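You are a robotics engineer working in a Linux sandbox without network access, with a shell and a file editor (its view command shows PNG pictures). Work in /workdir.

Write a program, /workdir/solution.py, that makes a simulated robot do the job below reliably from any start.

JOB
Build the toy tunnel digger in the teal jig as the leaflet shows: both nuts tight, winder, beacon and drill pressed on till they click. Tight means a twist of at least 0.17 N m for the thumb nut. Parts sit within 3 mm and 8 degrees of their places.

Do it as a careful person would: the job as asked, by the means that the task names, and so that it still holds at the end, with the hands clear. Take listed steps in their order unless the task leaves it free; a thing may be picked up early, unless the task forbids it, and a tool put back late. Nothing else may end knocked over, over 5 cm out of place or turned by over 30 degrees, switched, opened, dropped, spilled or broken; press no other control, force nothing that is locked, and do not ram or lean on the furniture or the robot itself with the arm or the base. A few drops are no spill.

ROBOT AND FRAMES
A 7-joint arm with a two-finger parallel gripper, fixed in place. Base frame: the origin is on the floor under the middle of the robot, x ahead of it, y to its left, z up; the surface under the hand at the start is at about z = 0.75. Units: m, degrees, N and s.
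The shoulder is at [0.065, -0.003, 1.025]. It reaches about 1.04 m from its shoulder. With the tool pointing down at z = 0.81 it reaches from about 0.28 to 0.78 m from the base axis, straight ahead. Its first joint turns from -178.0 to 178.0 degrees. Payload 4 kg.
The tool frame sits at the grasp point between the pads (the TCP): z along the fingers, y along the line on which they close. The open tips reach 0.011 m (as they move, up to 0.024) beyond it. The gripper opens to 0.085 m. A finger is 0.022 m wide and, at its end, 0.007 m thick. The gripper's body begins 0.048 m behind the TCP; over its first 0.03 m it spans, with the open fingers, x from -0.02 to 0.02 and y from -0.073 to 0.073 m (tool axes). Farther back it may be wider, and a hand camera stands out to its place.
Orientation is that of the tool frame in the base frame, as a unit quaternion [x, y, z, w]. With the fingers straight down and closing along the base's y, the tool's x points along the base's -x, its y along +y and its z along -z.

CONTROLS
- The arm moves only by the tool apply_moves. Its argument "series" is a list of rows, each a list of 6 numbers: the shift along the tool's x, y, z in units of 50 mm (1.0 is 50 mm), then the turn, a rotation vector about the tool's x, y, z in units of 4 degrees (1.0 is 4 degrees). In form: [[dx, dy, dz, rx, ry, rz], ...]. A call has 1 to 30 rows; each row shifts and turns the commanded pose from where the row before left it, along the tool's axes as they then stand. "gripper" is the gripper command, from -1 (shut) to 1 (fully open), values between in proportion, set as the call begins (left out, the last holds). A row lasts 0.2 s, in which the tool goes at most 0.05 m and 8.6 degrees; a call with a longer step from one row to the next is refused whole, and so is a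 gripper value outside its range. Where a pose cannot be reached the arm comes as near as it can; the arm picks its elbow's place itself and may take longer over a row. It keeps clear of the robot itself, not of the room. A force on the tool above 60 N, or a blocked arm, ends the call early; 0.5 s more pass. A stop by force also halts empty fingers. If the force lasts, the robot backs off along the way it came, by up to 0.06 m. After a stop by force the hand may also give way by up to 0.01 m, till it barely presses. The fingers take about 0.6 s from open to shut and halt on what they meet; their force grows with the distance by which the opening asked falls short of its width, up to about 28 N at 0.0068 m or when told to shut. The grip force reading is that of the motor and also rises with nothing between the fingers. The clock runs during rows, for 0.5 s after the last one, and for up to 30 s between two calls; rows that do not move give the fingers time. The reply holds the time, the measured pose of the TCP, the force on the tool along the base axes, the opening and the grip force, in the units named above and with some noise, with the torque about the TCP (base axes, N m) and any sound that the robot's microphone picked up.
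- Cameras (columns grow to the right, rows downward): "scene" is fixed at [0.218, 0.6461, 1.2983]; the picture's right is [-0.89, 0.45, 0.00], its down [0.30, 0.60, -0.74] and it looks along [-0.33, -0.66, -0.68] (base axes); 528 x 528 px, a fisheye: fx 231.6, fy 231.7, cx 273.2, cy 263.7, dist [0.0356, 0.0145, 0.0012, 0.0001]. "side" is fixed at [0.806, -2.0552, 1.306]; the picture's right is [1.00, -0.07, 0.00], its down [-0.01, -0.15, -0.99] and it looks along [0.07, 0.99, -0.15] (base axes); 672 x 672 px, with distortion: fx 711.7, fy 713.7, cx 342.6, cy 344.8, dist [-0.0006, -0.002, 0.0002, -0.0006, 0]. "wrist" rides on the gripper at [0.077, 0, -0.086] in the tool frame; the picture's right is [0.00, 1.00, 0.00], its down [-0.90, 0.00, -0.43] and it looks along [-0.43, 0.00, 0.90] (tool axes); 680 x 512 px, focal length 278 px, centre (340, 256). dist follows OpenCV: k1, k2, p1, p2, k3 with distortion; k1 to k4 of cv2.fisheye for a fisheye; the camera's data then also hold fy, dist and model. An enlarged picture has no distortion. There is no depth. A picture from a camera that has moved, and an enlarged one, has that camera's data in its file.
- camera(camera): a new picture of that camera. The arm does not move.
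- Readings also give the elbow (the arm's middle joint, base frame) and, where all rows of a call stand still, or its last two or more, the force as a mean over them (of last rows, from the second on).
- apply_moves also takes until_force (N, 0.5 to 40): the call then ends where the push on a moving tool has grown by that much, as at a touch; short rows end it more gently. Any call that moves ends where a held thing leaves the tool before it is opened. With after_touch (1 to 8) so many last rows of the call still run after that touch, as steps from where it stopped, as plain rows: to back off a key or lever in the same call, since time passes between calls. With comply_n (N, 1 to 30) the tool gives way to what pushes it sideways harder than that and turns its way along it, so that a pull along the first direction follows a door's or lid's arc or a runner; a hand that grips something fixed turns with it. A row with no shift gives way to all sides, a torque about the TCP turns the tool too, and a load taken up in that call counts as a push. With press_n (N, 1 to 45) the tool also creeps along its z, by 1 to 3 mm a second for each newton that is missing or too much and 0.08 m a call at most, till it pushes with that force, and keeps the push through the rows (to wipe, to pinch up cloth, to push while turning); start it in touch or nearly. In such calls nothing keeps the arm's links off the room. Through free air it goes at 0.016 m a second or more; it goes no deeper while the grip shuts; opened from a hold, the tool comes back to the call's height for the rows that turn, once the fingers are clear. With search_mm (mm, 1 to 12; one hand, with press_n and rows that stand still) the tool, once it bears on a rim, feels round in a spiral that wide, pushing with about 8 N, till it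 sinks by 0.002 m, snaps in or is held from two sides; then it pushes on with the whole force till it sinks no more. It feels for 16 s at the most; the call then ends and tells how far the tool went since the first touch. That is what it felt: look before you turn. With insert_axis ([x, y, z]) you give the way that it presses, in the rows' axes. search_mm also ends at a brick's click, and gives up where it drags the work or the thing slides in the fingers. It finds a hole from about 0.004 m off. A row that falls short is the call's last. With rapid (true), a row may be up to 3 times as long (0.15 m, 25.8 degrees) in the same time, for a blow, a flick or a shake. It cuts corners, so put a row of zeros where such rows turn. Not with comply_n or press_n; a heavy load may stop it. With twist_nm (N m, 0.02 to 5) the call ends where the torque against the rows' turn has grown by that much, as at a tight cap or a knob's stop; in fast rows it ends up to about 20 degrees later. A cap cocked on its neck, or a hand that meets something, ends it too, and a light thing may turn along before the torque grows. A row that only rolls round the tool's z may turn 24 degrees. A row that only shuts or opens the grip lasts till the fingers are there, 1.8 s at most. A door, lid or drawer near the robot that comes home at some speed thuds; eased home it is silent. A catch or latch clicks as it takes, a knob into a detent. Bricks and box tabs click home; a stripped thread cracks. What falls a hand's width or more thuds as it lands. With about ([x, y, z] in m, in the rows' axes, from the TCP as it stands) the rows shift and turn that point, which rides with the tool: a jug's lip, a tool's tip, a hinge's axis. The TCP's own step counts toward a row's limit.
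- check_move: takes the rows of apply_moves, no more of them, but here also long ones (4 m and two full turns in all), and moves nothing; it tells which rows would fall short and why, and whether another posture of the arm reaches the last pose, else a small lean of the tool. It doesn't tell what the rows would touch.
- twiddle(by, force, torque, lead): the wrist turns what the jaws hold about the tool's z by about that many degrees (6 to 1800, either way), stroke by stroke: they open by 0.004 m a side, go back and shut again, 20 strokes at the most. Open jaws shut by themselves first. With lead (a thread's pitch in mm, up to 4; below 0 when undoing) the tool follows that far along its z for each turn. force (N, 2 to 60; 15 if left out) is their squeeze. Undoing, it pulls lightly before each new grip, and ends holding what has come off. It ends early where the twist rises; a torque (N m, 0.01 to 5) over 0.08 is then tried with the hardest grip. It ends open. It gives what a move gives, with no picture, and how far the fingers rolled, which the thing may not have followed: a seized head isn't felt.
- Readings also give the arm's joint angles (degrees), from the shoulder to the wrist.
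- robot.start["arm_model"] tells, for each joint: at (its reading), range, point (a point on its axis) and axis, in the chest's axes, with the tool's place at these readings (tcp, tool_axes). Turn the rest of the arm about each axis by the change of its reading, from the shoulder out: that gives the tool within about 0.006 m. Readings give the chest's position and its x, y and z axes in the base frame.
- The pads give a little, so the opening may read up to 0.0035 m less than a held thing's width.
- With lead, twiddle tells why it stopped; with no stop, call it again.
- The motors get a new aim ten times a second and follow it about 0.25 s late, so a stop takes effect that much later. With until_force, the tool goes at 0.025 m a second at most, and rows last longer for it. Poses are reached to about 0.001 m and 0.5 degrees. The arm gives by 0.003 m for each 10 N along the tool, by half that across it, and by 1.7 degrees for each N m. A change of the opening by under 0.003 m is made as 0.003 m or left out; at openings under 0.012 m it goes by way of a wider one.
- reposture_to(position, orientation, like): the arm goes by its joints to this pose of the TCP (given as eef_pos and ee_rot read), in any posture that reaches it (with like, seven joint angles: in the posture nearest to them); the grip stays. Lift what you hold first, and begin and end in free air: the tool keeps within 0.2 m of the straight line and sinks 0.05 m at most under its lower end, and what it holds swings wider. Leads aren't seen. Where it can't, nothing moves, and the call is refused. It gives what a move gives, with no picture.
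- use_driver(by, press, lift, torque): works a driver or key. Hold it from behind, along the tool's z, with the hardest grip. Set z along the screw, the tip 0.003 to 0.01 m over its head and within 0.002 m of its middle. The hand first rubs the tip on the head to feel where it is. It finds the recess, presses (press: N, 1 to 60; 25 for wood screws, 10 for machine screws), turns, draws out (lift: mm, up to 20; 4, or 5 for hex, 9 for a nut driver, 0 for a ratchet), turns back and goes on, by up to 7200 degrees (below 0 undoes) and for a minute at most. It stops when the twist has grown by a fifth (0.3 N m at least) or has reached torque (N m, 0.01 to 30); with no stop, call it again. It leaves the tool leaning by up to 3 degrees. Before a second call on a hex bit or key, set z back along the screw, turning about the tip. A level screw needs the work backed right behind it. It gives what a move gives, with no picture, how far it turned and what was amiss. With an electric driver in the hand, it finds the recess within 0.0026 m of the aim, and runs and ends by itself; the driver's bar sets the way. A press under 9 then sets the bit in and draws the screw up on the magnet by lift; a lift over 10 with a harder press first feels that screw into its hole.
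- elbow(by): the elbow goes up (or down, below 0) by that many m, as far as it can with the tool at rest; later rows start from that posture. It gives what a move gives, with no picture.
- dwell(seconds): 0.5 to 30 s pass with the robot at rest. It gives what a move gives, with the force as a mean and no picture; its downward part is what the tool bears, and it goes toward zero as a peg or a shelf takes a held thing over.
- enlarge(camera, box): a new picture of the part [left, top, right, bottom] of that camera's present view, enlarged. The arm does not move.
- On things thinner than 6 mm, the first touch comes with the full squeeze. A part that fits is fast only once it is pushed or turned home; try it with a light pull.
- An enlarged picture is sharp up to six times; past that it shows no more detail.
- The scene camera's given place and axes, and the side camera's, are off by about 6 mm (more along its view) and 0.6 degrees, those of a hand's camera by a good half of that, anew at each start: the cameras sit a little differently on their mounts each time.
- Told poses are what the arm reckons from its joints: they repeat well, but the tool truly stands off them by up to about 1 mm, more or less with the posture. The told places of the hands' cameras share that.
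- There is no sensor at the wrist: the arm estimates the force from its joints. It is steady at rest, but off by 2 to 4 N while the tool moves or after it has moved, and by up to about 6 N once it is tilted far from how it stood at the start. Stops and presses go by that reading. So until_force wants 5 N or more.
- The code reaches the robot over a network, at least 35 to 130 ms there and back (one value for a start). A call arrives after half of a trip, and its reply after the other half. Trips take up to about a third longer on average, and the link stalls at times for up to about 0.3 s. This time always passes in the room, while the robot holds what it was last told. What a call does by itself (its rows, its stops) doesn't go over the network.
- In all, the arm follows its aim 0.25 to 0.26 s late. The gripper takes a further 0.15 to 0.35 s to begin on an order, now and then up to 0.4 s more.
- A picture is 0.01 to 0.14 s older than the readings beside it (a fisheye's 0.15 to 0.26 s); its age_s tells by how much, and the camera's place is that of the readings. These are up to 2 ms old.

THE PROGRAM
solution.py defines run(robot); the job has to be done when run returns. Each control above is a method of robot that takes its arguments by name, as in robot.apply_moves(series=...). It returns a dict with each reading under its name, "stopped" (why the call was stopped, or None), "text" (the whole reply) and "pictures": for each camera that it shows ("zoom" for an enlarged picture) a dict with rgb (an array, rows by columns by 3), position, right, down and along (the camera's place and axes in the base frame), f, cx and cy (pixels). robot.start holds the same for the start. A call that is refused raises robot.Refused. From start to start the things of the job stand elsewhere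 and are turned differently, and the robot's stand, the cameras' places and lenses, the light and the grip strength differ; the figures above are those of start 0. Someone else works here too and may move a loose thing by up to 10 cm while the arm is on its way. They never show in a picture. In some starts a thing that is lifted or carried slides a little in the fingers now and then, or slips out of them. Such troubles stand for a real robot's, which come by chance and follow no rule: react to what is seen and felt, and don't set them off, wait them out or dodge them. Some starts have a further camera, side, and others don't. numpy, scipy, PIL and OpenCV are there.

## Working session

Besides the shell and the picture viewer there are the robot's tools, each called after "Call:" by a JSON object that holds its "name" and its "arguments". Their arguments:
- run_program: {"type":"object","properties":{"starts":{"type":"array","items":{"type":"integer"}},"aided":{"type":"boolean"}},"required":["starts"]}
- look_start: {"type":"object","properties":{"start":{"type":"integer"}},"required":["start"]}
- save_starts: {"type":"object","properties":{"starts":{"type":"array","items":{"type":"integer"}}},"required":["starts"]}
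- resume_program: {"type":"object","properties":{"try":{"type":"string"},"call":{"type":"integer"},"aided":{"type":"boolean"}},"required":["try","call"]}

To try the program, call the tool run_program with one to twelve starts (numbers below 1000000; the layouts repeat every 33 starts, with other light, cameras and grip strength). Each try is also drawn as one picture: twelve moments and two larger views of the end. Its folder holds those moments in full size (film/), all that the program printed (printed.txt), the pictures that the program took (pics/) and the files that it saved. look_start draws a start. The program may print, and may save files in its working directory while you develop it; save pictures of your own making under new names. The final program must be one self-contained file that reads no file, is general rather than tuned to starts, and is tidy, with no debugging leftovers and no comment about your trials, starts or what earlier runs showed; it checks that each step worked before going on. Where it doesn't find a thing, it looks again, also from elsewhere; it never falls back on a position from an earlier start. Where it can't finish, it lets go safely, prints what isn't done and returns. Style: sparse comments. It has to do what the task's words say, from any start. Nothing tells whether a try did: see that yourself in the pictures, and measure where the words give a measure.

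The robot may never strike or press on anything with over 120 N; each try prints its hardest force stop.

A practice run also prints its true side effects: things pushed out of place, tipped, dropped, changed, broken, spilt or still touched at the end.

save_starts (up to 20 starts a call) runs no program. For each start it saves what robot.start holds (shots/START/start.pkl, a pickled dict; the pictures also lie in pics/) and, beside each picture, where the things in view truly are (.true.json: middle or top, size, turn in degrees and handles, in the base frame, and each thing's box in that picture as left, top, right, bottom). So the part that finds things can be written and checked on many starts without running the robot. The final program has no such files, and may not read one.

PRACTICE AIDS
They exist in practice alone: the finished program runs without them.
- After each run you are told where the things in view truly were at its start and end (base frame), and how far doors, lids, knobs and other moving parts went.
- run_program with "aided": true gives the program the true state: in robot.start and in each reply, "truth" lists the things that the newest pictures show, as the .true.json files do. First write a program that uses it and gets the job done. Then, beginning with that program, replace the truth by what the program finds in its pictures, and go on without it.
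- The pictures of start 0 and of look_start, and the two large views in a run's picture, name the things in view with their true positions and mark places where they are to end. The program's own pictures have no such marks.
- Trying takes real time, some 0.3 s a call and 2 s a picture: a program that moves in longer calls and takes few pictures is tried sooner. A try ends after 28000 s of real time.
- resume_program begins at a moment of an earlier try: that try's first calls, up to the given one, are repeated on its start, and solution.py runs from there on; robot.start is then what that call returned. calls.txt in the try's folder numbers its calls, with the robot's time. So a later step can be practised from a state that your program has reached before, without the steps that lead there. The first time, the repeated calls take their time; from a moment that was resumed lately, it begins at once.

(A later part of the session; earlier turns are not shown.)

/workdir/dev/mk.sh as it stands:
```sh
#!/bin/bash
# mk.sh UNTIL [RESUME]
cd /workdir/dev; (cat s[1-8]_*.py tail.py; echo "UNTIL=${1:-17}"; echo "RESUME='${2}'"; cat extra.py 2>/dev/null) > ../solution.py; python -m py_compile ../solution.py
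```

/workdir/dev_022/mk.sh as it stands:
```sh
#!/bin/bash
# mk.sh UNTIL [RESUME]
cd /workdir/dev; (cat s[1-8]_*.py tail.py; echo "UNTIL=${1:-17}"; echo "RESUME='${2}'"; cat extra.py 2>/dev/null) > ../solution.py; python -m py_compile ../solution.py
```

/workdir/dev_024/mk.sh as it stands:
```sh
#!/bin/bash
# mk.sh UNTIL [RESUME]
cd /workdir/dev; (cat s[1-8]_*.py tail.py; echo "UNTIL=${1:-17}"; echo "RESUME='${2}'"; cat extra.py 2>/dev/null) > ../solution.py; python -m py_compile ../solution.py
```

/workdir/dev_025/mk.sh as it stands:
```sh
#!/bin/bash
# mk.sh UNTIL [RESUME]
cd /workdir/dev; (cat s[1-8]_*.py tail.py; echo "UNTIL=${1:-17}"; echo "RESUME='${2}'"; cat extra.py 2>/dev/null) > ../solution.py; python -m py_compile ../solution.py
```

Call:
{"name": "run_program", "arguments": {"starts": [35,32,2,29,11,23,20,10]}}

```text
start 35: the program ran to its end; ended at 65 s after 30 calls; force stops 0; side effects: none; picture: runs/027_start35/film.png
truly, at the start (base frame, m): black chassis middle [0.4, 0.719, 0.784], turned -154.0 degrees; wheel axle middle [0.2, 0.59, 0.777], turned -46.0 degrees; wheel axle middle [0.293, 0.559, 0.777], turned -58.0 degrees; white motor middle [0.122, 0.508, 0.782], turned -100.0 degrees; red gear middle [0.303, 0.457, 0.761], turned 37.0 degrees; blue gear middle [0.414, 0.314, 0.761], turned -68.0 degrees; green shaft middle [0.317, 0.314, 0.772], turned 64.0 degrees; yellow shell middle [0.679, 0.267, 0.77], turned -41.0 degrees; exhaust pipe middle [0.589, 0.068, 0.773], turned -176.0 degrees; exhaust pipe middle [0.463, 0.211, 0.773], turned -103.0 degrees; red seat middle [0.715, -0.027, 0.765], turned 91.0 degrees; orange cab middle [0.543, 0.118, 0.774], turned 167.0 degrees; thumb nut middle [0.45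, 0.269, 0.757], turned 161.0 degrees; thumb nut middle [0.686, 0.1, 0.757], turned 63.0 degrees; blue beacon middle [0.735, 0.041, 0.76], turned 32.0 degrees; silver winder middle [0.779, 0.076, 0.766], turned -75.0 degrees
truly, at the end (base frame, m): black chassis middle [0.4, 0.719, 0.784], turned -154.0 degrees; wheel axle middle [0.2, 0.59, 0.777], turned -46.0 degrees; wheel axle middle [0.293, 0.559, 0.777], turned -58.0 degrees; white motor middle [0.122, 0.508, 0.782], turned -100.0 degrees; red gear middle [0.303, 0.457, 0.761], turned 37.0 degrees; blue gear middle [0.414, 0.314, 0.761], turned -68.0 degrees; green shaft middle [0.317, 0.314, 0.772], turned 64.0 degrees; yellow shell middle [0.679, 0.267, 0.77], turned -41.0 degrees; exhaust pipe middle [0.589, 0.068, 0.773], turned -176.0 degrees; exhaust pipe middle [0.463, 0.211, 0.773], turned -103.0 degrees; red seat middle [0.715, -0.027, 0.765], turned 91.0 degrees; orange cab middle [0.543, 0.118, 0.774], turned 167.0 degrees; thumb nut middle [0.45, 0.269, 0.757], turned 161.0 degrees; thumb nut middle [0.686, 0.1, 0.757], turned 63.0 degrees; blue beacon middle [0.735, 0.041, 0.76], turned 32.0 degrees; silver winder middle [0.779, 0.076, 0.766], turned -75.0 degrees
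left ['chassis', 'axle', 'axle', 'motor', 'red gear', 'blue gear', 'shaft', 'shell', 'nut', 'nut', 'winder', 'seat', 'cab', 'beacon', 'pipe', 'pipe', 'drill']

start 32: the program ran to its end; ended at 99 s after 39 calls; force stops 0; side effects: none; picture: runs/027_start32/film.png
truly, at the start (base frame, m): black chassis middle [0.2, 0.77, 0.784], turned -145.0 degrees; wheel axle middle [-0.012, 0.597, 0.777], turned -42.0 degrees; wheel axle middle [0.124, 0.594, 0.777], turned -55.0 degrees; white motor middle [0.206, 0.634, 0.782], turned 123.0 degrees; red gear middle [0.052, 0.509, 0.761], turned -166.0 degrees; blue gear middle [0.304, 0.368, 0.761], turned 42.0 degrees; green shaft middle [0.175, 0.418, 0.772], turned 13.0 degrees; yellow shell middle [0.523, 0.338, 0.77], turned -44.0 degrees; exhaust pipe middle [0.27, 0.307, 0.773], turned 83.0 degrees; exhaust pipe middle [0.612, 0.214, 0.773], turned 159.0 degrees; red seat middle [0.572, 0.153, 0.765], turned 146.0 degrees; orange cab middle [0.412, 0.161, 0.774], turned -5.0 degrees; thumb nut middle [0.343, 0.31, 0.757], turned -83.0 degrees; thumb nut middle [0.393, 0.342, 0.757], turned 41.0 degrees; blue beacon middle [0.68, 0.435, 0.76], turned 100.0 degrees; silver winder middle [0.7, 0.198, 0.766], turned -45.0 degrees
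truly, at the end (base frame, m): black chassis middle [0.2, 0.77, 0.784], turned -145.0 degrees; wheel axle middle [-0.012, 0.597, 0.777], turned -42.0 degrees; wheel axle middle [0.124, 0.594, 0.777], turned -55.0 degrees; white motor middle [0.206, 0.634, 0.782], turned 123.0 degrees; red gear middle [0.052, 0.509, 0.761], turned -166.0 degrees; blue gear middle [0.304, 0.368, 0.761], turned 42.0 degrees; green shaft middle [0.175, 0.418, 0.772], turned 13.0 degrees; yellow shell middle [0.523, 0.338, 0.77], turned -44.0 degrees; exhaust pipe middle [0.27, 0.307, 0.773], turned 83.0 degrees; exhaust pipe middle [0.612, 0.214, 0.773], turned 159.0 degrees; red seat middle [0.572, 0.153, 0.765], turned 146.0 degrees; orange cab middle [0.412, 0.161, 0.774], turned -5.0 degrees; thumb nut middle [0.343, 0.31, 0.757], turned -83.0 degrees; thumb nut middle [0.393, 0.342, 0.757], turned 41.0 degrees; blue beacon middle [0.68, 0.435, 0.76], turned 100.0 degrees; silver winder middle [0.7, 0.198, 0.766], turned -45.0 degrees
left ['chassis', 'axle', 'axle', 'motor', 'red gear', 'blue gear', 'shaft', 'shell', 'nut', 'nut', 'winder', 'seat', 'cab', 'beacon', 'pipe', 'pipe', 'drill']

start 2: the program ran to its end; ended at 64 s after 29 calls; force stops 0; side effects: none; picture: runs/027_start2/film.png
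truly, at the start (base frame, m): black chassis middle [0.4, 0.719, 0.784], turned -154.0 degrees; wheel axle middle [0.2, 0.59, 0.777], turned -46.0 degrees; wheel axle middle [0.293, 0.559, 0.777], turned -58.0 degrees; white motor middle [0.122, 0.508, 0.782], turned -100.0 degrees; red gear middle [0.303, 0.457, 0.761], turned 37.0 degrees; blue gear middle [0.414, 0.314, 0.761], turned -68.0 degrees; green shaft middle [0.317, 0.314, 0.772], turned 64.0 degrees; yellow shell middle [0.679, 0.267, 0.77], turned -41.0 degrees; exhaust pipe middle [0.589, 0.068, 0.773], turned -176.0 degrees; exhaust pipe middle [0.463, 0.211, 0.773], turned -103.0 degrees; red seat middle [0.715, -0.027, 0.765], turned 91.0 degrees; orange cab middle [0.543, 0.118, 0.774], turned 167.0 degrees; thumb nut middle [0.45, 0.269, 0.757], turned 161.0 degrees; thumb nut middle [0.686, 0.1, 0.757], turned 63.0 degrees; blue beacon middle [0.735, 0.041, 0.76], turned 32.0 degrees; silver winder middle [0.779, 0.076, 0.766], turned -75.0 degrees
truly, at the end (base frame, m): black chassis middle [0.4, 0.719, 0.784], turned -154.0 degrees; wheel axle middle [0.2, 0.59, 0.777], turned -46.0 degrees; wheel axle middle [0.293, 0.559, 0.777], turned -58.0 degrees; white motor middle [0.122, 0.508, 0.782], turned -100.0 degrees; red gear middle [0.303, 0.457, 0.761], turned 37.0 degrees; blue gear middle [0.414, 0.314, 0.761], turned -68.0 degrees; green shaft middle [0.317, 0.314, 0.772], turned 64.0 degrees; yellow shell middle [0.679, 0.267, 0.77], turned -41.0 degrees; exhaust pipe middle [0.589, 0.068, 0.773], turned -176.0 degrees; exhaust pipe middle [0.463, 0.211, 0.773], turned -103.0 degrees; red seat middle [0.715, -0.027, 0.765], turned 91.0 degrees; orange cab middle [0.543, 0.118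, 0.774], turned 167.0 degrees; thumb nut middle [0.45, 0.269, 0.757], turned 161.0 degrees; thumb nut middle [0.686, 0.1, 0.757], turned 63.0 degrees; blue beacon middle [0.735, 0.041, 0.76], turned 32.0 degrees; silver winder middle [0.779, 0.076, 0.766], turned -75.0 degrees
left ['chassis', 'axle', 'axle', 'motor', 'red gear', 'blue gear', 'shaft', 'shell', 'nut', 'nut', 'winder', 'seat', 'cab', 'beacon', 'pipe', 'pipe', 'drill']

start 29: the program ran to its end; ended at 59 s after 28 calls; force stops 0; side effects: none; picture: runs/027_start29/film.png
truly, at the start (base frame, m): black chassis middle [0.887, -0.281, 0.784], turned 135.0 degrees; wheel axle middle [0.763, -0.136, 0.777], turned -133.0 degrees; wheel axle middle [0.718, -0.204, 0.777], turned -136.0 degrees; white motor middle [0.615, -0.276, 0.782], turned 91.0 degrees; red gear middle [0.596, -0.178, 0.761], turned -109.0 degrees; blue gear middle [0.704, -0.34, 0.761], turned 149.0 degrees; green shaft middle [0.548, -0.254, 0.772], turned -45.0 degrees; yellow shell middle [0.378, -0.765, 0.77], turned 106.0 degrees; exhaust pipe middle [0.523, -0.369, 0.773], turned 65.0 degrees; exhaust pipe middle [0.265, -0.636, 0.773], turned -75.0 degrees; red seat middle [0.425, -0.449, 0.765], turned 166.0 degrees; orange cab middle [0.218, -0.601, 0.774], turned 109.0 degrees; thumb nut middle [0.452, -0.4, 0.757], turned 123.0 degrees; thumb nut middle [0.47, -0.326, 0.757], turned 122.0 degrees; blue beacon middle [0.377, -0.435, 0.76], turned 18.0 degrees; silver winder middle [0.484, -0.559, 0.766], turned 73.0 degrees
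truly, at the end (base frame, m): black chassis middle [0.887, -0.281, 0.784], turned 135.0 degrees; wheel axle middle [0.763, -0.136, 0.777], turned -133.0 degrees; wheel axle middle [0.718, -0.204, 0.777], turned -136.0 degrees; white motor middle [0.615, -0.276, 0.782], turned 91.0 degrees; red gear middle [0.596, -0.178, 0.761], turned -109.0 degrees; blue gear middle [0.704, -0.34, 0.761], turned 149.0 degrees; green shaft middle [0.548, -0.254, 0.772], turned -45.0 degrees; yellow shell middle [0.378, -0.765, 0.77], turned 106.0 degrees; exhaust pipe middle [0.523, -0.369, 0.773], turned 65.0 degrees; exhaust pipe middle [0.265, -0.636, 0.773], turned -75.0 degrees; red seat middle [0.425, -0.449, 0.765], turned 166.0 degrees; orange cab middle [0.218, -0.601, 0.774], turned 109.0 degrees; thumb nut middle [0.452, -0.4, 0.757], turned 123.0 degrees; thumb nut middle [0.47, -0.326, 0.757], turned 122.0 degrees; blue beacon middle [0.377, -0.435, 0.76], turned 18.0 degrees; silver winder middle [0.484, -0.559, 0.766], turned 73.0 degrees
left ['chassis', 'axle', 'axle', 'motor', 'red gear', 'blue gear', 'shaft', 'shell', 'nut', 'nut', 'winder', 'seat', 'cab', 'beacon', 'pipe', 'pipe', 'drill']

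start 11: the program ran to its end; ended at 67 s after 31 calls; force stops 0; side effects: none; picture: runs/027_start11/film.png
truly, at the start (base frame, m): black chassis middle [0.394, 0.646, 0.784], turned 33.0 degrees; wheel axle middle [0.237, 0.498, 0.777], turned -47.0 degrees; wheel axle middle [0.291, 0.389, 0.777], turned -24.0 degrees; white motor middle [0.171, 0.443, 0.782], turned 46.0 degrees; red gear middle [0.396, 0.503, 0.761], turned -35.0 degrees; blue gear middle [0.407, 0.337, 0.761], turned 98.0 degrees; green shaft middle [0.364, 0.29, 0.772], turned 65.0 degrees; yellow shell middle [0.887, 0.196, 0.77], turned -122.0 degrees; exhaust pipe middle [0.796, 0.106, 0.773], turned 69.0 degrees; exhaust pipe middle [0.765, -0.109, 0.773], turned -78.0 degrees; red seat middle [0.738, -0.053, 0.765], turned -122.0 degrees; orange cab middle [0.887, -0.017, 0.774], turned 56.0 degrees; thumb nut middle [0.572, 0.11, 0.757], turned -79.0 degrees; thumb nut middle [0.731, 0.024, 0.757], turned 28.0 degrees; blue beacon middle [0.55, 0.057, 0.76], turned 6.0 degrees; silver winder middle [0.539, 0.191, 0.766], turned -150.0 degrees
truly, at the end (base frame, m): black chassis middle [0.394, 0.646, 0.784], turned 33.0 degrees; wheel axle middle [0.237, 0.498, 0.777], turned -47.0 degrees; wheel axle middle [0.291, 0.389, 0.777], turned -24.0 degrees; white motor middle [0.171, 0.443, 0.782], turned 46.0 degrees; red gear middle [0.396, 0.503, 0.761], turned -35.0 degrees; blue gear middle [0.407, 0.337, 0.761], turned 98.0 degrees; green shaft middle [0.364, 0.29, 0.772], turned 65.0 degrees; yellow shell middle [0.887, 0.196, 0.77], turned -122.0 degrees; exhaust pipe middle [0.796, 0.106, 0.773], turned 69.0 degrees; exhaust pipe middle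 [0.765, -0.109, 0.773], turned -78.0 degrees; red seat middle [0.738, -0.053, 0.765], turned -122.0 degrees; orange cab middle [0.887, -0.017, 0.774], turned 56.0 degrees; thumb nut middle [0.572, 0.11, 0.757], turned -79.0 degrees; thumb nut middle [0.731, 0.024, 0.757], turned 28.0 degrees; blue beacon middle [0.55, 0.057, 0.76], turned 6.0 degrees; silver winder middle [0.539, 0.191, 0.766], turned -150.0 degrees
left ['chassis', 'axle', 'axle', 'motor', 'red gear', 'blue gear', 'shaft', 'shell', 'nut', 'nut', 'winder', 'seat', 'cab', 'beacon', 'pipe', 'pipe', 'drill']

start 23: the program ran to its end; ended at 88 s after 38 calls; force stops 0; side effects: none; picture: runs/027_start23/film.png
truly, at the start (base frame, m): black chassis middle [0.23, 0.791, 0.784], turned -110.0 degrees; wheel axle middle [0.104, 0.68, 0.777], turned -51.0 degrees; wheel axle middle [0.223, 0.604, 0.777], turned -46.0 degrees; white motor middle [0.138, 0.497, 0.782], turned 120.0 degrees; red gear middle [0.004, 0.591, 0.761], turned 160.0 degrees; blue gear middle [0.118, 0.568, 0.761], turned 50.0 degrees; green shaft middle [0.218, 0.436, 0.772], turned 19.0 degrees; yellow shell middle [0.746, 0.274, 0.77], turned 170.0 degrees; exhaust pipe middle [0.392, 0.302, 0.773], turned -38.0 degrees; exhaust pipe middle [0.448, 0.243, 0.773], turned 93.0 degrees; red seat middle [0.536, 0.172, 0.765], turned 76.0 degrees; orange cab middle [0.302, 0.314, 0.774], turned -76.0 degrees; thumb nut middle [0.619, 0.377, 0.757], turned 137.0 degrees; thumb nut middle [0.352, 0.374, 0.757], turned -113.0 degrees; blue beacon middle [0.257, 0.357, 0.76], turned -132.0 degrees; silver winder middle [0.294, 0.45, 0.766], turned -49.0 degrees
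truly, at the end (base frame, m): black chassis middle [0.23, 0.791, 0.784], turned -110.0 degrees; wheel axle middle [0.104, 0.68, 0.777], turned -51.0 degrees; wheel axle middle [0.223, 0.604, 0.777], turned -46.0 degrees; white motor middle [0.138, 0.497, 0.782], turned 120.0 degrees; red gear middle [0.004, 0.591, 0.761], turned 160.0 degrees; blue gear middle [0.118, 0.568, 0.761], turned 50.0 degrees; green shaft middle [0.218, 0.436, 0.772], turned 19.0 degrees; yellow shell middle [0.746, 0.274, 0.77], turned 170.0 degrees; exhaust pipe middle [0.392, 0.302, 0.773], turned -38.0 degrees; exhaust pipe middle [0.448, 0.243, 0.773], turned 93.0 degrees; red seat middle [0.536, 0.172, 0.765], turned 76.0 degrees; orange cab middle [0.302, 0.314, 0.774], turned -76.0 degrees; thumb nut middle [0.619, 0.377, 0.757], turned 137.0 degrees; thumb nut middle [0.352, 0.374, 0.757], turned -113.0 degrees; blue beacon middle [0.257, 0.357, 0.76], turned -132.0 degrees; silver winder middle [0.294, 0.45, 0.766], turned -49.0 degrees
left ['chassis', 'axle', 'axle', 'motor', 'red gear', 'blue gear', 'shaft', 'shell', 'nut', 'nut', 'winder', 'seat', 'cab', 'beacon', 'pipe', 'pipe', 'drill']

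start 20: the program ran to its end; ended at 63 s after 30 calls; force stops 0; side effects: none; picture: runs/027_start20/film.png
truly, at the start (base frame, m): black chassis middle [0.695, 0.415, 0.784], turned -13.0 degrees; wheel axle middle [0.489, 0.408, 0.777], turned -94.0 degrees; wheel axle middle [0.478, 0.3, 0.777], turned -105.0 degrees; white motor middle [0.401, 0.424, 0.782], turned -83.0 degrees; red gear middle [0.456, 0.477, 0.761], turned -177.0 degrees; blue gear middle [0.483, 0.205, 0.761], turned 164.0 degrees; green shaft middle [0.411, 0.145, 0.772], turned 16.0 degrees; yellow shell middle [0.609, -0.143, 0.77], turned -94.0 degrees; exhaust pipe middle [0.39, -0.147, 0.773], turned 51.0 degrees; exhaust pipe middle [0.766, -0.222, 0.773], turned 57.0 degrees; red seat middle [0.436, -0.01, 0.765], turned -48.0 degrees; orange cab middle [0.512, -0.275, 0.774], turned -114.0 degrees; thumb nut middle [0.438, 0.05, 0.757], turned -135.0 degrees; thumb nut middle [0.386, 0.055, 0.757], turned 151.0 degrees; blue beacon middle [0.618, -0.293, 0.76], turned -18.0 degrees; silver winder middle [0.487, -0.34, 0.766], turned 112.0 degrees
truly, at the end (base frame, m): black chassis middle [0.695, 0.415, 0.784], turned -13.0 degrees; wheel axle middle [0.489, 0.408, 0.777], turned -94.0 degrees; wheel axle middle [0.478, 0.3, 0.777], turned -105.0 degrees; white motor middle [0.401, 0.424, 0.782], turned -83.0 degrees; red gear middle [0.456, 0.477, 0.761], turned -177.0 degrees; blue gear middle [0.483, 0.205, 0.761], turned 164.0 degrees; green shaft middle [0.411, 0.145, 0.772], turned 16.0 degrees; yellow shell middle [0.609, -0.143, 0.77], turned -94.0 degrees; exhaust pipe middle [0.39, -0.147, 0.773], turned 51.0 degrees; exhaust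 pipe middle [0.766, -0.222, 0.773], turned 57.0 degrees; red seat middle [0.436, -0.01, 0.765], turned -48.0 degrees; orange cab middle [0.512, -0.275, 0.774], turned -114.0 degrees; thumb nut middle [0.438, 0.05, 0.757], turned -135.0 degrees; thumb nut middle [0.386, 0.055, 0.757], turned 151.0 degrees; blue beacon middle [0.618, -0.293, 0.76], turned -18.0 degrees; silver winder middle [0.487, -0.34, 0.766], turned 112.0 degrees
left ['chassis', 'axle', 'axle', 'motor', 'red gear', 'blue gear', 'shaft', 'shell', 'nut', 'nut', 'winder', 'seat', 'cab', 'beacon', 'pipe', 'pipe', 'drill']

start 10: the program ran to its end; ended at 65 s after 30 calls; force stops 0; side effects: none; picture: runs/027_start10/film.png
truly, at the start (base frame, m): black chassis middle [0.501, 0.575, 0.784], turned 9.0 degrees; wheel axle middle [0.36, 0.485, 0.777], turned -62.0 degrees; wheel axle middle [0.392, 0.379, 0.777], turned -37.0 degrees; white motor middle [0.236, 0.388, 0.782], turned -57.0 degrees; red gear middle [0.334, 0.319, 0.761], turned 125.0 degrees; blue gear middle [0.432, 0.274, 0.761], turned -2.0 degrees; green shaft middle [0.504, 0.207, 0.772], turned 54.0 degrees; yellow shell middle [0.817, 0.12, 0.77], turned -48.0 degrees; exhaust pipe middle [0.595, 0.199, 0.773], turned -138.0 degrees; exhaust pipe middle [0.667, -0.051, 0.773], turned -135.0 degrees; red seat middle [0.504, 0.109, 0.765], turned -26.0 degrees; orange cab middle [0.908, 0.161, 0.774], turned -95.0 degrees; thumb nut middle [0.551, 0.135, 0.757], turned -85.0 degrees; thumb nut middle [0.688, 0.153, 0.757], turned -2.0 degrees; blue beacon middle [0.769, -0.106, 0.76], turned 106.0 degrees; silver winder middle [0.62, 0.103, 0.766], turned -82.0 degrees
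truly, at the end (base frame, m): black chassis middle [0.501, 0.575, 0.784], turned 9.0 degrees; wheel axle middle [0.36, 0.485, 0.777], turned -62.0 degrees; wheel axle middle [0.392, 0.379, 0.777], turned -37.0 degrees; white motor middle [0.236, 0.388, 0.782], turned -57.0 degrees; red gear middle [0.334, 0.319, 0.761], turned 125.0 degrees; blue gear middle [0.432, 0.274, 0.761], turned -2.0 degrees; green shaft middle [0.504, 0.207, 0.772], turned 54.0 degrees; yellow shell middle [0.817, 0.12, 0.77], turned -48.0 degrees; exhaust pipe middle [0.595, 0.199, 0.773], turned -138.0 degrees; exhaust pipe middle [0.667, -0.051, 0.773], turned -135.0 degrees; red seat middle [0.504, 0.109, 0.765], turned -26.0 degrees; orange cab middle [0.908, 0.161, 0.774], turned -95.0 degrees; thumb nut middle [0.551, 0.135, 0.757], turned -85.0 degrees; thumb nut middle [0.688, 0.153, 0.757], turned -2.0 degrees; blue beacon middle [0.769, -0.106, 0.76], turned 106.0 degrees; silver winder middle [0.62, 0.103, 0.766], turned -82.0 degrees
left ['chassis', 'axle', 'axle', 'motor', 'red gear', 'blue gear', 'shaft', 'shell', 'nut', 'nut', 'winder', 'seat', 'cab', 'beacon', 'pipe', 'pipe', 'drill']
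```

```bash
cd /workdir/runs; for d in 027_*; do echo "== $d"; grep -E "unwound|^[0-9]+ jig|stopped|mount|study|Trace|search" $d/log.txt | cut -c1-190; sed -n 1p $d/replies.txt | cut -c1-330; done
```

```text
== 027_start10
1 unwound (59.00 17.40 -0.9 74.80 0.2 87.90 0.3)
3 jig (0.612 0.271 0.75) -44.78 (0.581 1622)
29 mount (1.00 -0.3 -2.00) (0.252 0.175 0.088) (0.75 0.53 0.76 0.72 0.66) jig (0.611 0.272 0.75) -44.81
1 reposture_to {'position': [0.28086247495692385, 0.3805519243886465, 1.105], 'orientation': [0.8665910714854627, 0.49901895236721977, 0.0, 0.0], 'like': [59.87023121699512, 18, 0, 78, 0, 84, 0]} {'stopped': None, 'clock': 7.5, 'eef_pos': [0.2808, 0.38, 1.1052], 'ee_rot': [0.865, 0.502, 0.0, -0.001], 'wrist_force': [1.3, 0.3, 0.
== 027_start11
1 unwound (-9.40 17.40 1.60 74.90 -0.6 87.80 0.9)
3 jig (0.545 0.336 0.757) -44.81 (0.65 1783)
30 mount (0.8 1.10 -4.20) (-0.37 0.049 -0.153) (0.71 0.73 0.74 0.51 0.64) jig (0.541 0.342 0.75) -44.98
1 reposture_to {'position': [0.4929172804958322, -0.07862969062696952, 1.105], 'orientation': [0.9959675974191632, -0.08971368285328492, 0.0, 0.0], 'like': [-10.294271389610905, 18, 0, 78, 0, 84, 0]} {'stopped': None, 'clock': 9.2, 'eef_pos': [0.4929, -0.0789, 1.1044], 'ee_rot': [0.996, -0.088, 0.0, -0.001], 'wrist_force': [1.4,
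== 027_start2
1 unwound (7.20 17.60 -2.00 74.60 0.7 88.00 -0.3)
3 jig (0.47 0.407 0.747) -45.08 (0.652 1816)
28 mount (1.60 -0.4 -4.20) (0.337 0.101 -0.096) (0.78 0.57 0.77 0.63 0.57) jig (0.469 0.413 0.75) -44.87
1 reposture_to {'position': [0.49488227666536627, 0.06691341750611624, 1.105], 'orientation': [0.9970879626700708, 0.07626004654107812, 0.0, 0.0], 'like': [8.747250046947414, 18, 0, 78, 0, 84, 0]} {'stopped': None, 'clock': 8.2, 'eef_pos': [0.4945, 0.067, 1.1044], 'ee_rot': [0.997, 0.078, -0.002, 0.0], 'wrist_force': [-1.0, -0.2
== 027_start20
1 unwound (-34.10 17.60 -1.00 74.50 0.3 88.10 -0.3)
3 jig (0.573 0.106 0.752) -89.83 (0.706 1621)
29 mount (2.80 -1.70 0.4) (-0.079 -0.243 0.07) (0.75 0.57 0.82 0.52 0.66) jig (0.576 0.109 0.75) -89.89
1 reposture_to {'position': [0.42803239579282903, -0.2411475806368176, 1.105], 'orientation': [0.9582372522411974, -0.2859744191658404, 0.0, 0.0], 'like': [-33.23420620273861, 18, 0, 78, 0, 84, 0]} {'stopped': None, 'clock': 8.4, 'eef_pos': [0.4282, -0.241, 1.1048], 'ee_rot': [0.958, -0.288, -0.002, 0.0], 'wrist_force': [0.4, -0
== 027_start23
1 unwound (65.50 17.30 1.30 74.90 -0.6 87.70 0.6)
3 jig (0.363 0.524 0.751) -44.91 (0.603 1743)
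28 mount (-2.90 3.70 3.20) (0.048 -0.078 -0.009) (0.72 0.61 0.8 0.43 0.75) jig (0.364 0.519 0.75) -44.83
30 search blue gear 1 ((0.34 (-0.532 0.0454 0.206)) (0.34 (-0.532 0.0454 0.206)) (0.34 (-0.521 0.0515 0.219)))
37 study blue gear 3 0.012 (0.45 0.45 0.44 0.4 0.39 0.39 0.15 0.05 0.05 0.04 0.04 0.04) (0.00 (-0.209 -0.139 0.0109))
1 reposture_to {'position': [0.24595203516590772, 0.398775426296126, 1.105], 'orientation': [0.8433914458128856, 0.537299608346824, 0.0, 0.0], 'like': [65.0, 18, 0, 78, 0, 84, 0]} {'stopped': None, 'clock': 5.1, 'eef_pos': [0.2465, 0.3983, 1.1048], 'ee_rot': [0.844, 0.536, -0.001, -0.002], 'wrist_force': [-0.8, 0.5, -1.4], 'torq
== 027_start29
1 unwound (-64.00 17.30 1.60 74.80 -0.5 87.80 0.8)
3 jig (0.59 -0.436 0.757) -134.82 (0.657 1797)
27 mount (-1.90 -0.9 2.00) (-0.093 -0.059 -0.11) (0.78 0.62 0.68 0.49 0.66) jig (0.591 -0.435 0.751) -134.78
1 reposture_to {'position': [0.24595203516590772, -0.398775426296126, 1.105], 'orientation': [0.8433914458128857, -0.5372996083468239, 0.0, 0.0], 'like': [-65.0, 18, 0, 78, 0, 84, 0]} {'stopped': None, 'clock': 6.5, 'eef_pos': [0.2463, -0.3988, 1.1049], 'ee_rot': [0.844, -0.537, 0.0, 0.0], 'wrist_force': [0.8, -0.4, -1.4], 'torq
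== 027_start32
1 unwound (64.20 17.30 -0.5 74.90 -0.1 87.60 0.1)
3 jig (0.322 0.483 0.745) -44.95 (0.555 1412)
28 mount (4.50 3.70 -4.20) (-0.045 0.184 -0.149) (0.75 0.52 0.86 0.56 0.62) jig (0.328 0.485 0.75) -44.84
30 search red gear 1 ((0.38 (-2.87 -9.93 0.0584)) (0.37 (-2.87 -9.93 0.0538)) (0.37 (-2.87 -9.93 0.0538)))
38 study red gear 3 0.012 (0.47 0.47 0.47 0.42 0.42 0.42 0.42 0.41 0.41 0.41 0.41 0.13) (0.00 (-0.214 -0.178 0.0114))
1 reposture_to {'position': [0.24595203516590772, 0.398775426296126, 1.105], 'orientation': [0.8433914458128856, 0.537299608346824, 0.0, 0.0], 'like': [65.0, 18, 0, 78, 0, 84, 0]} {'stopped': None, 'clock': 5.3, 'eef_pos': [0.2464, 0.3987, 1.1049], 'ee_rot': [0.844, 0.536, 0.0, -0.002], 'wrist_force': [-0.6, 2.1, -0.9], 'torque'
== 027_start35
1 unwound (-5.00 17.50 0.8 74.70 -0.2 88.00 0.5)
3 jig (0.464 0.41 0.757) -44.53 (0.712 1792)
29 mount (4.10 -1.10 6.10) (-0.13 -0.06 0.277) (0.76 0.62 0.76 0.49 0.6) jig (0.472 0.414 0.75) -44.97
1 reposture_to {'position': [0.4980147310410837, -0.04175039390241848, 1.105], 'orientation': [0.9988713693697933, -0.047497236270271415, 0.0, 0.0], 'like': [-5.444830908791766, 18, 0, 78, 0, 84, 0]} {'stopped': None, 'clock': 8.5, 'eef_pos': [0.4979, -0.0419, 1.1048], 'ee_rot': [0.999, -0.046, -0.001, 0.001], 'wrist_force': [0.
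```

```bash
cd /workdir/dev; ./mk.sh 17; cp -r /workdir/dev /workdir/dev_028
```

```text
(no output)
```

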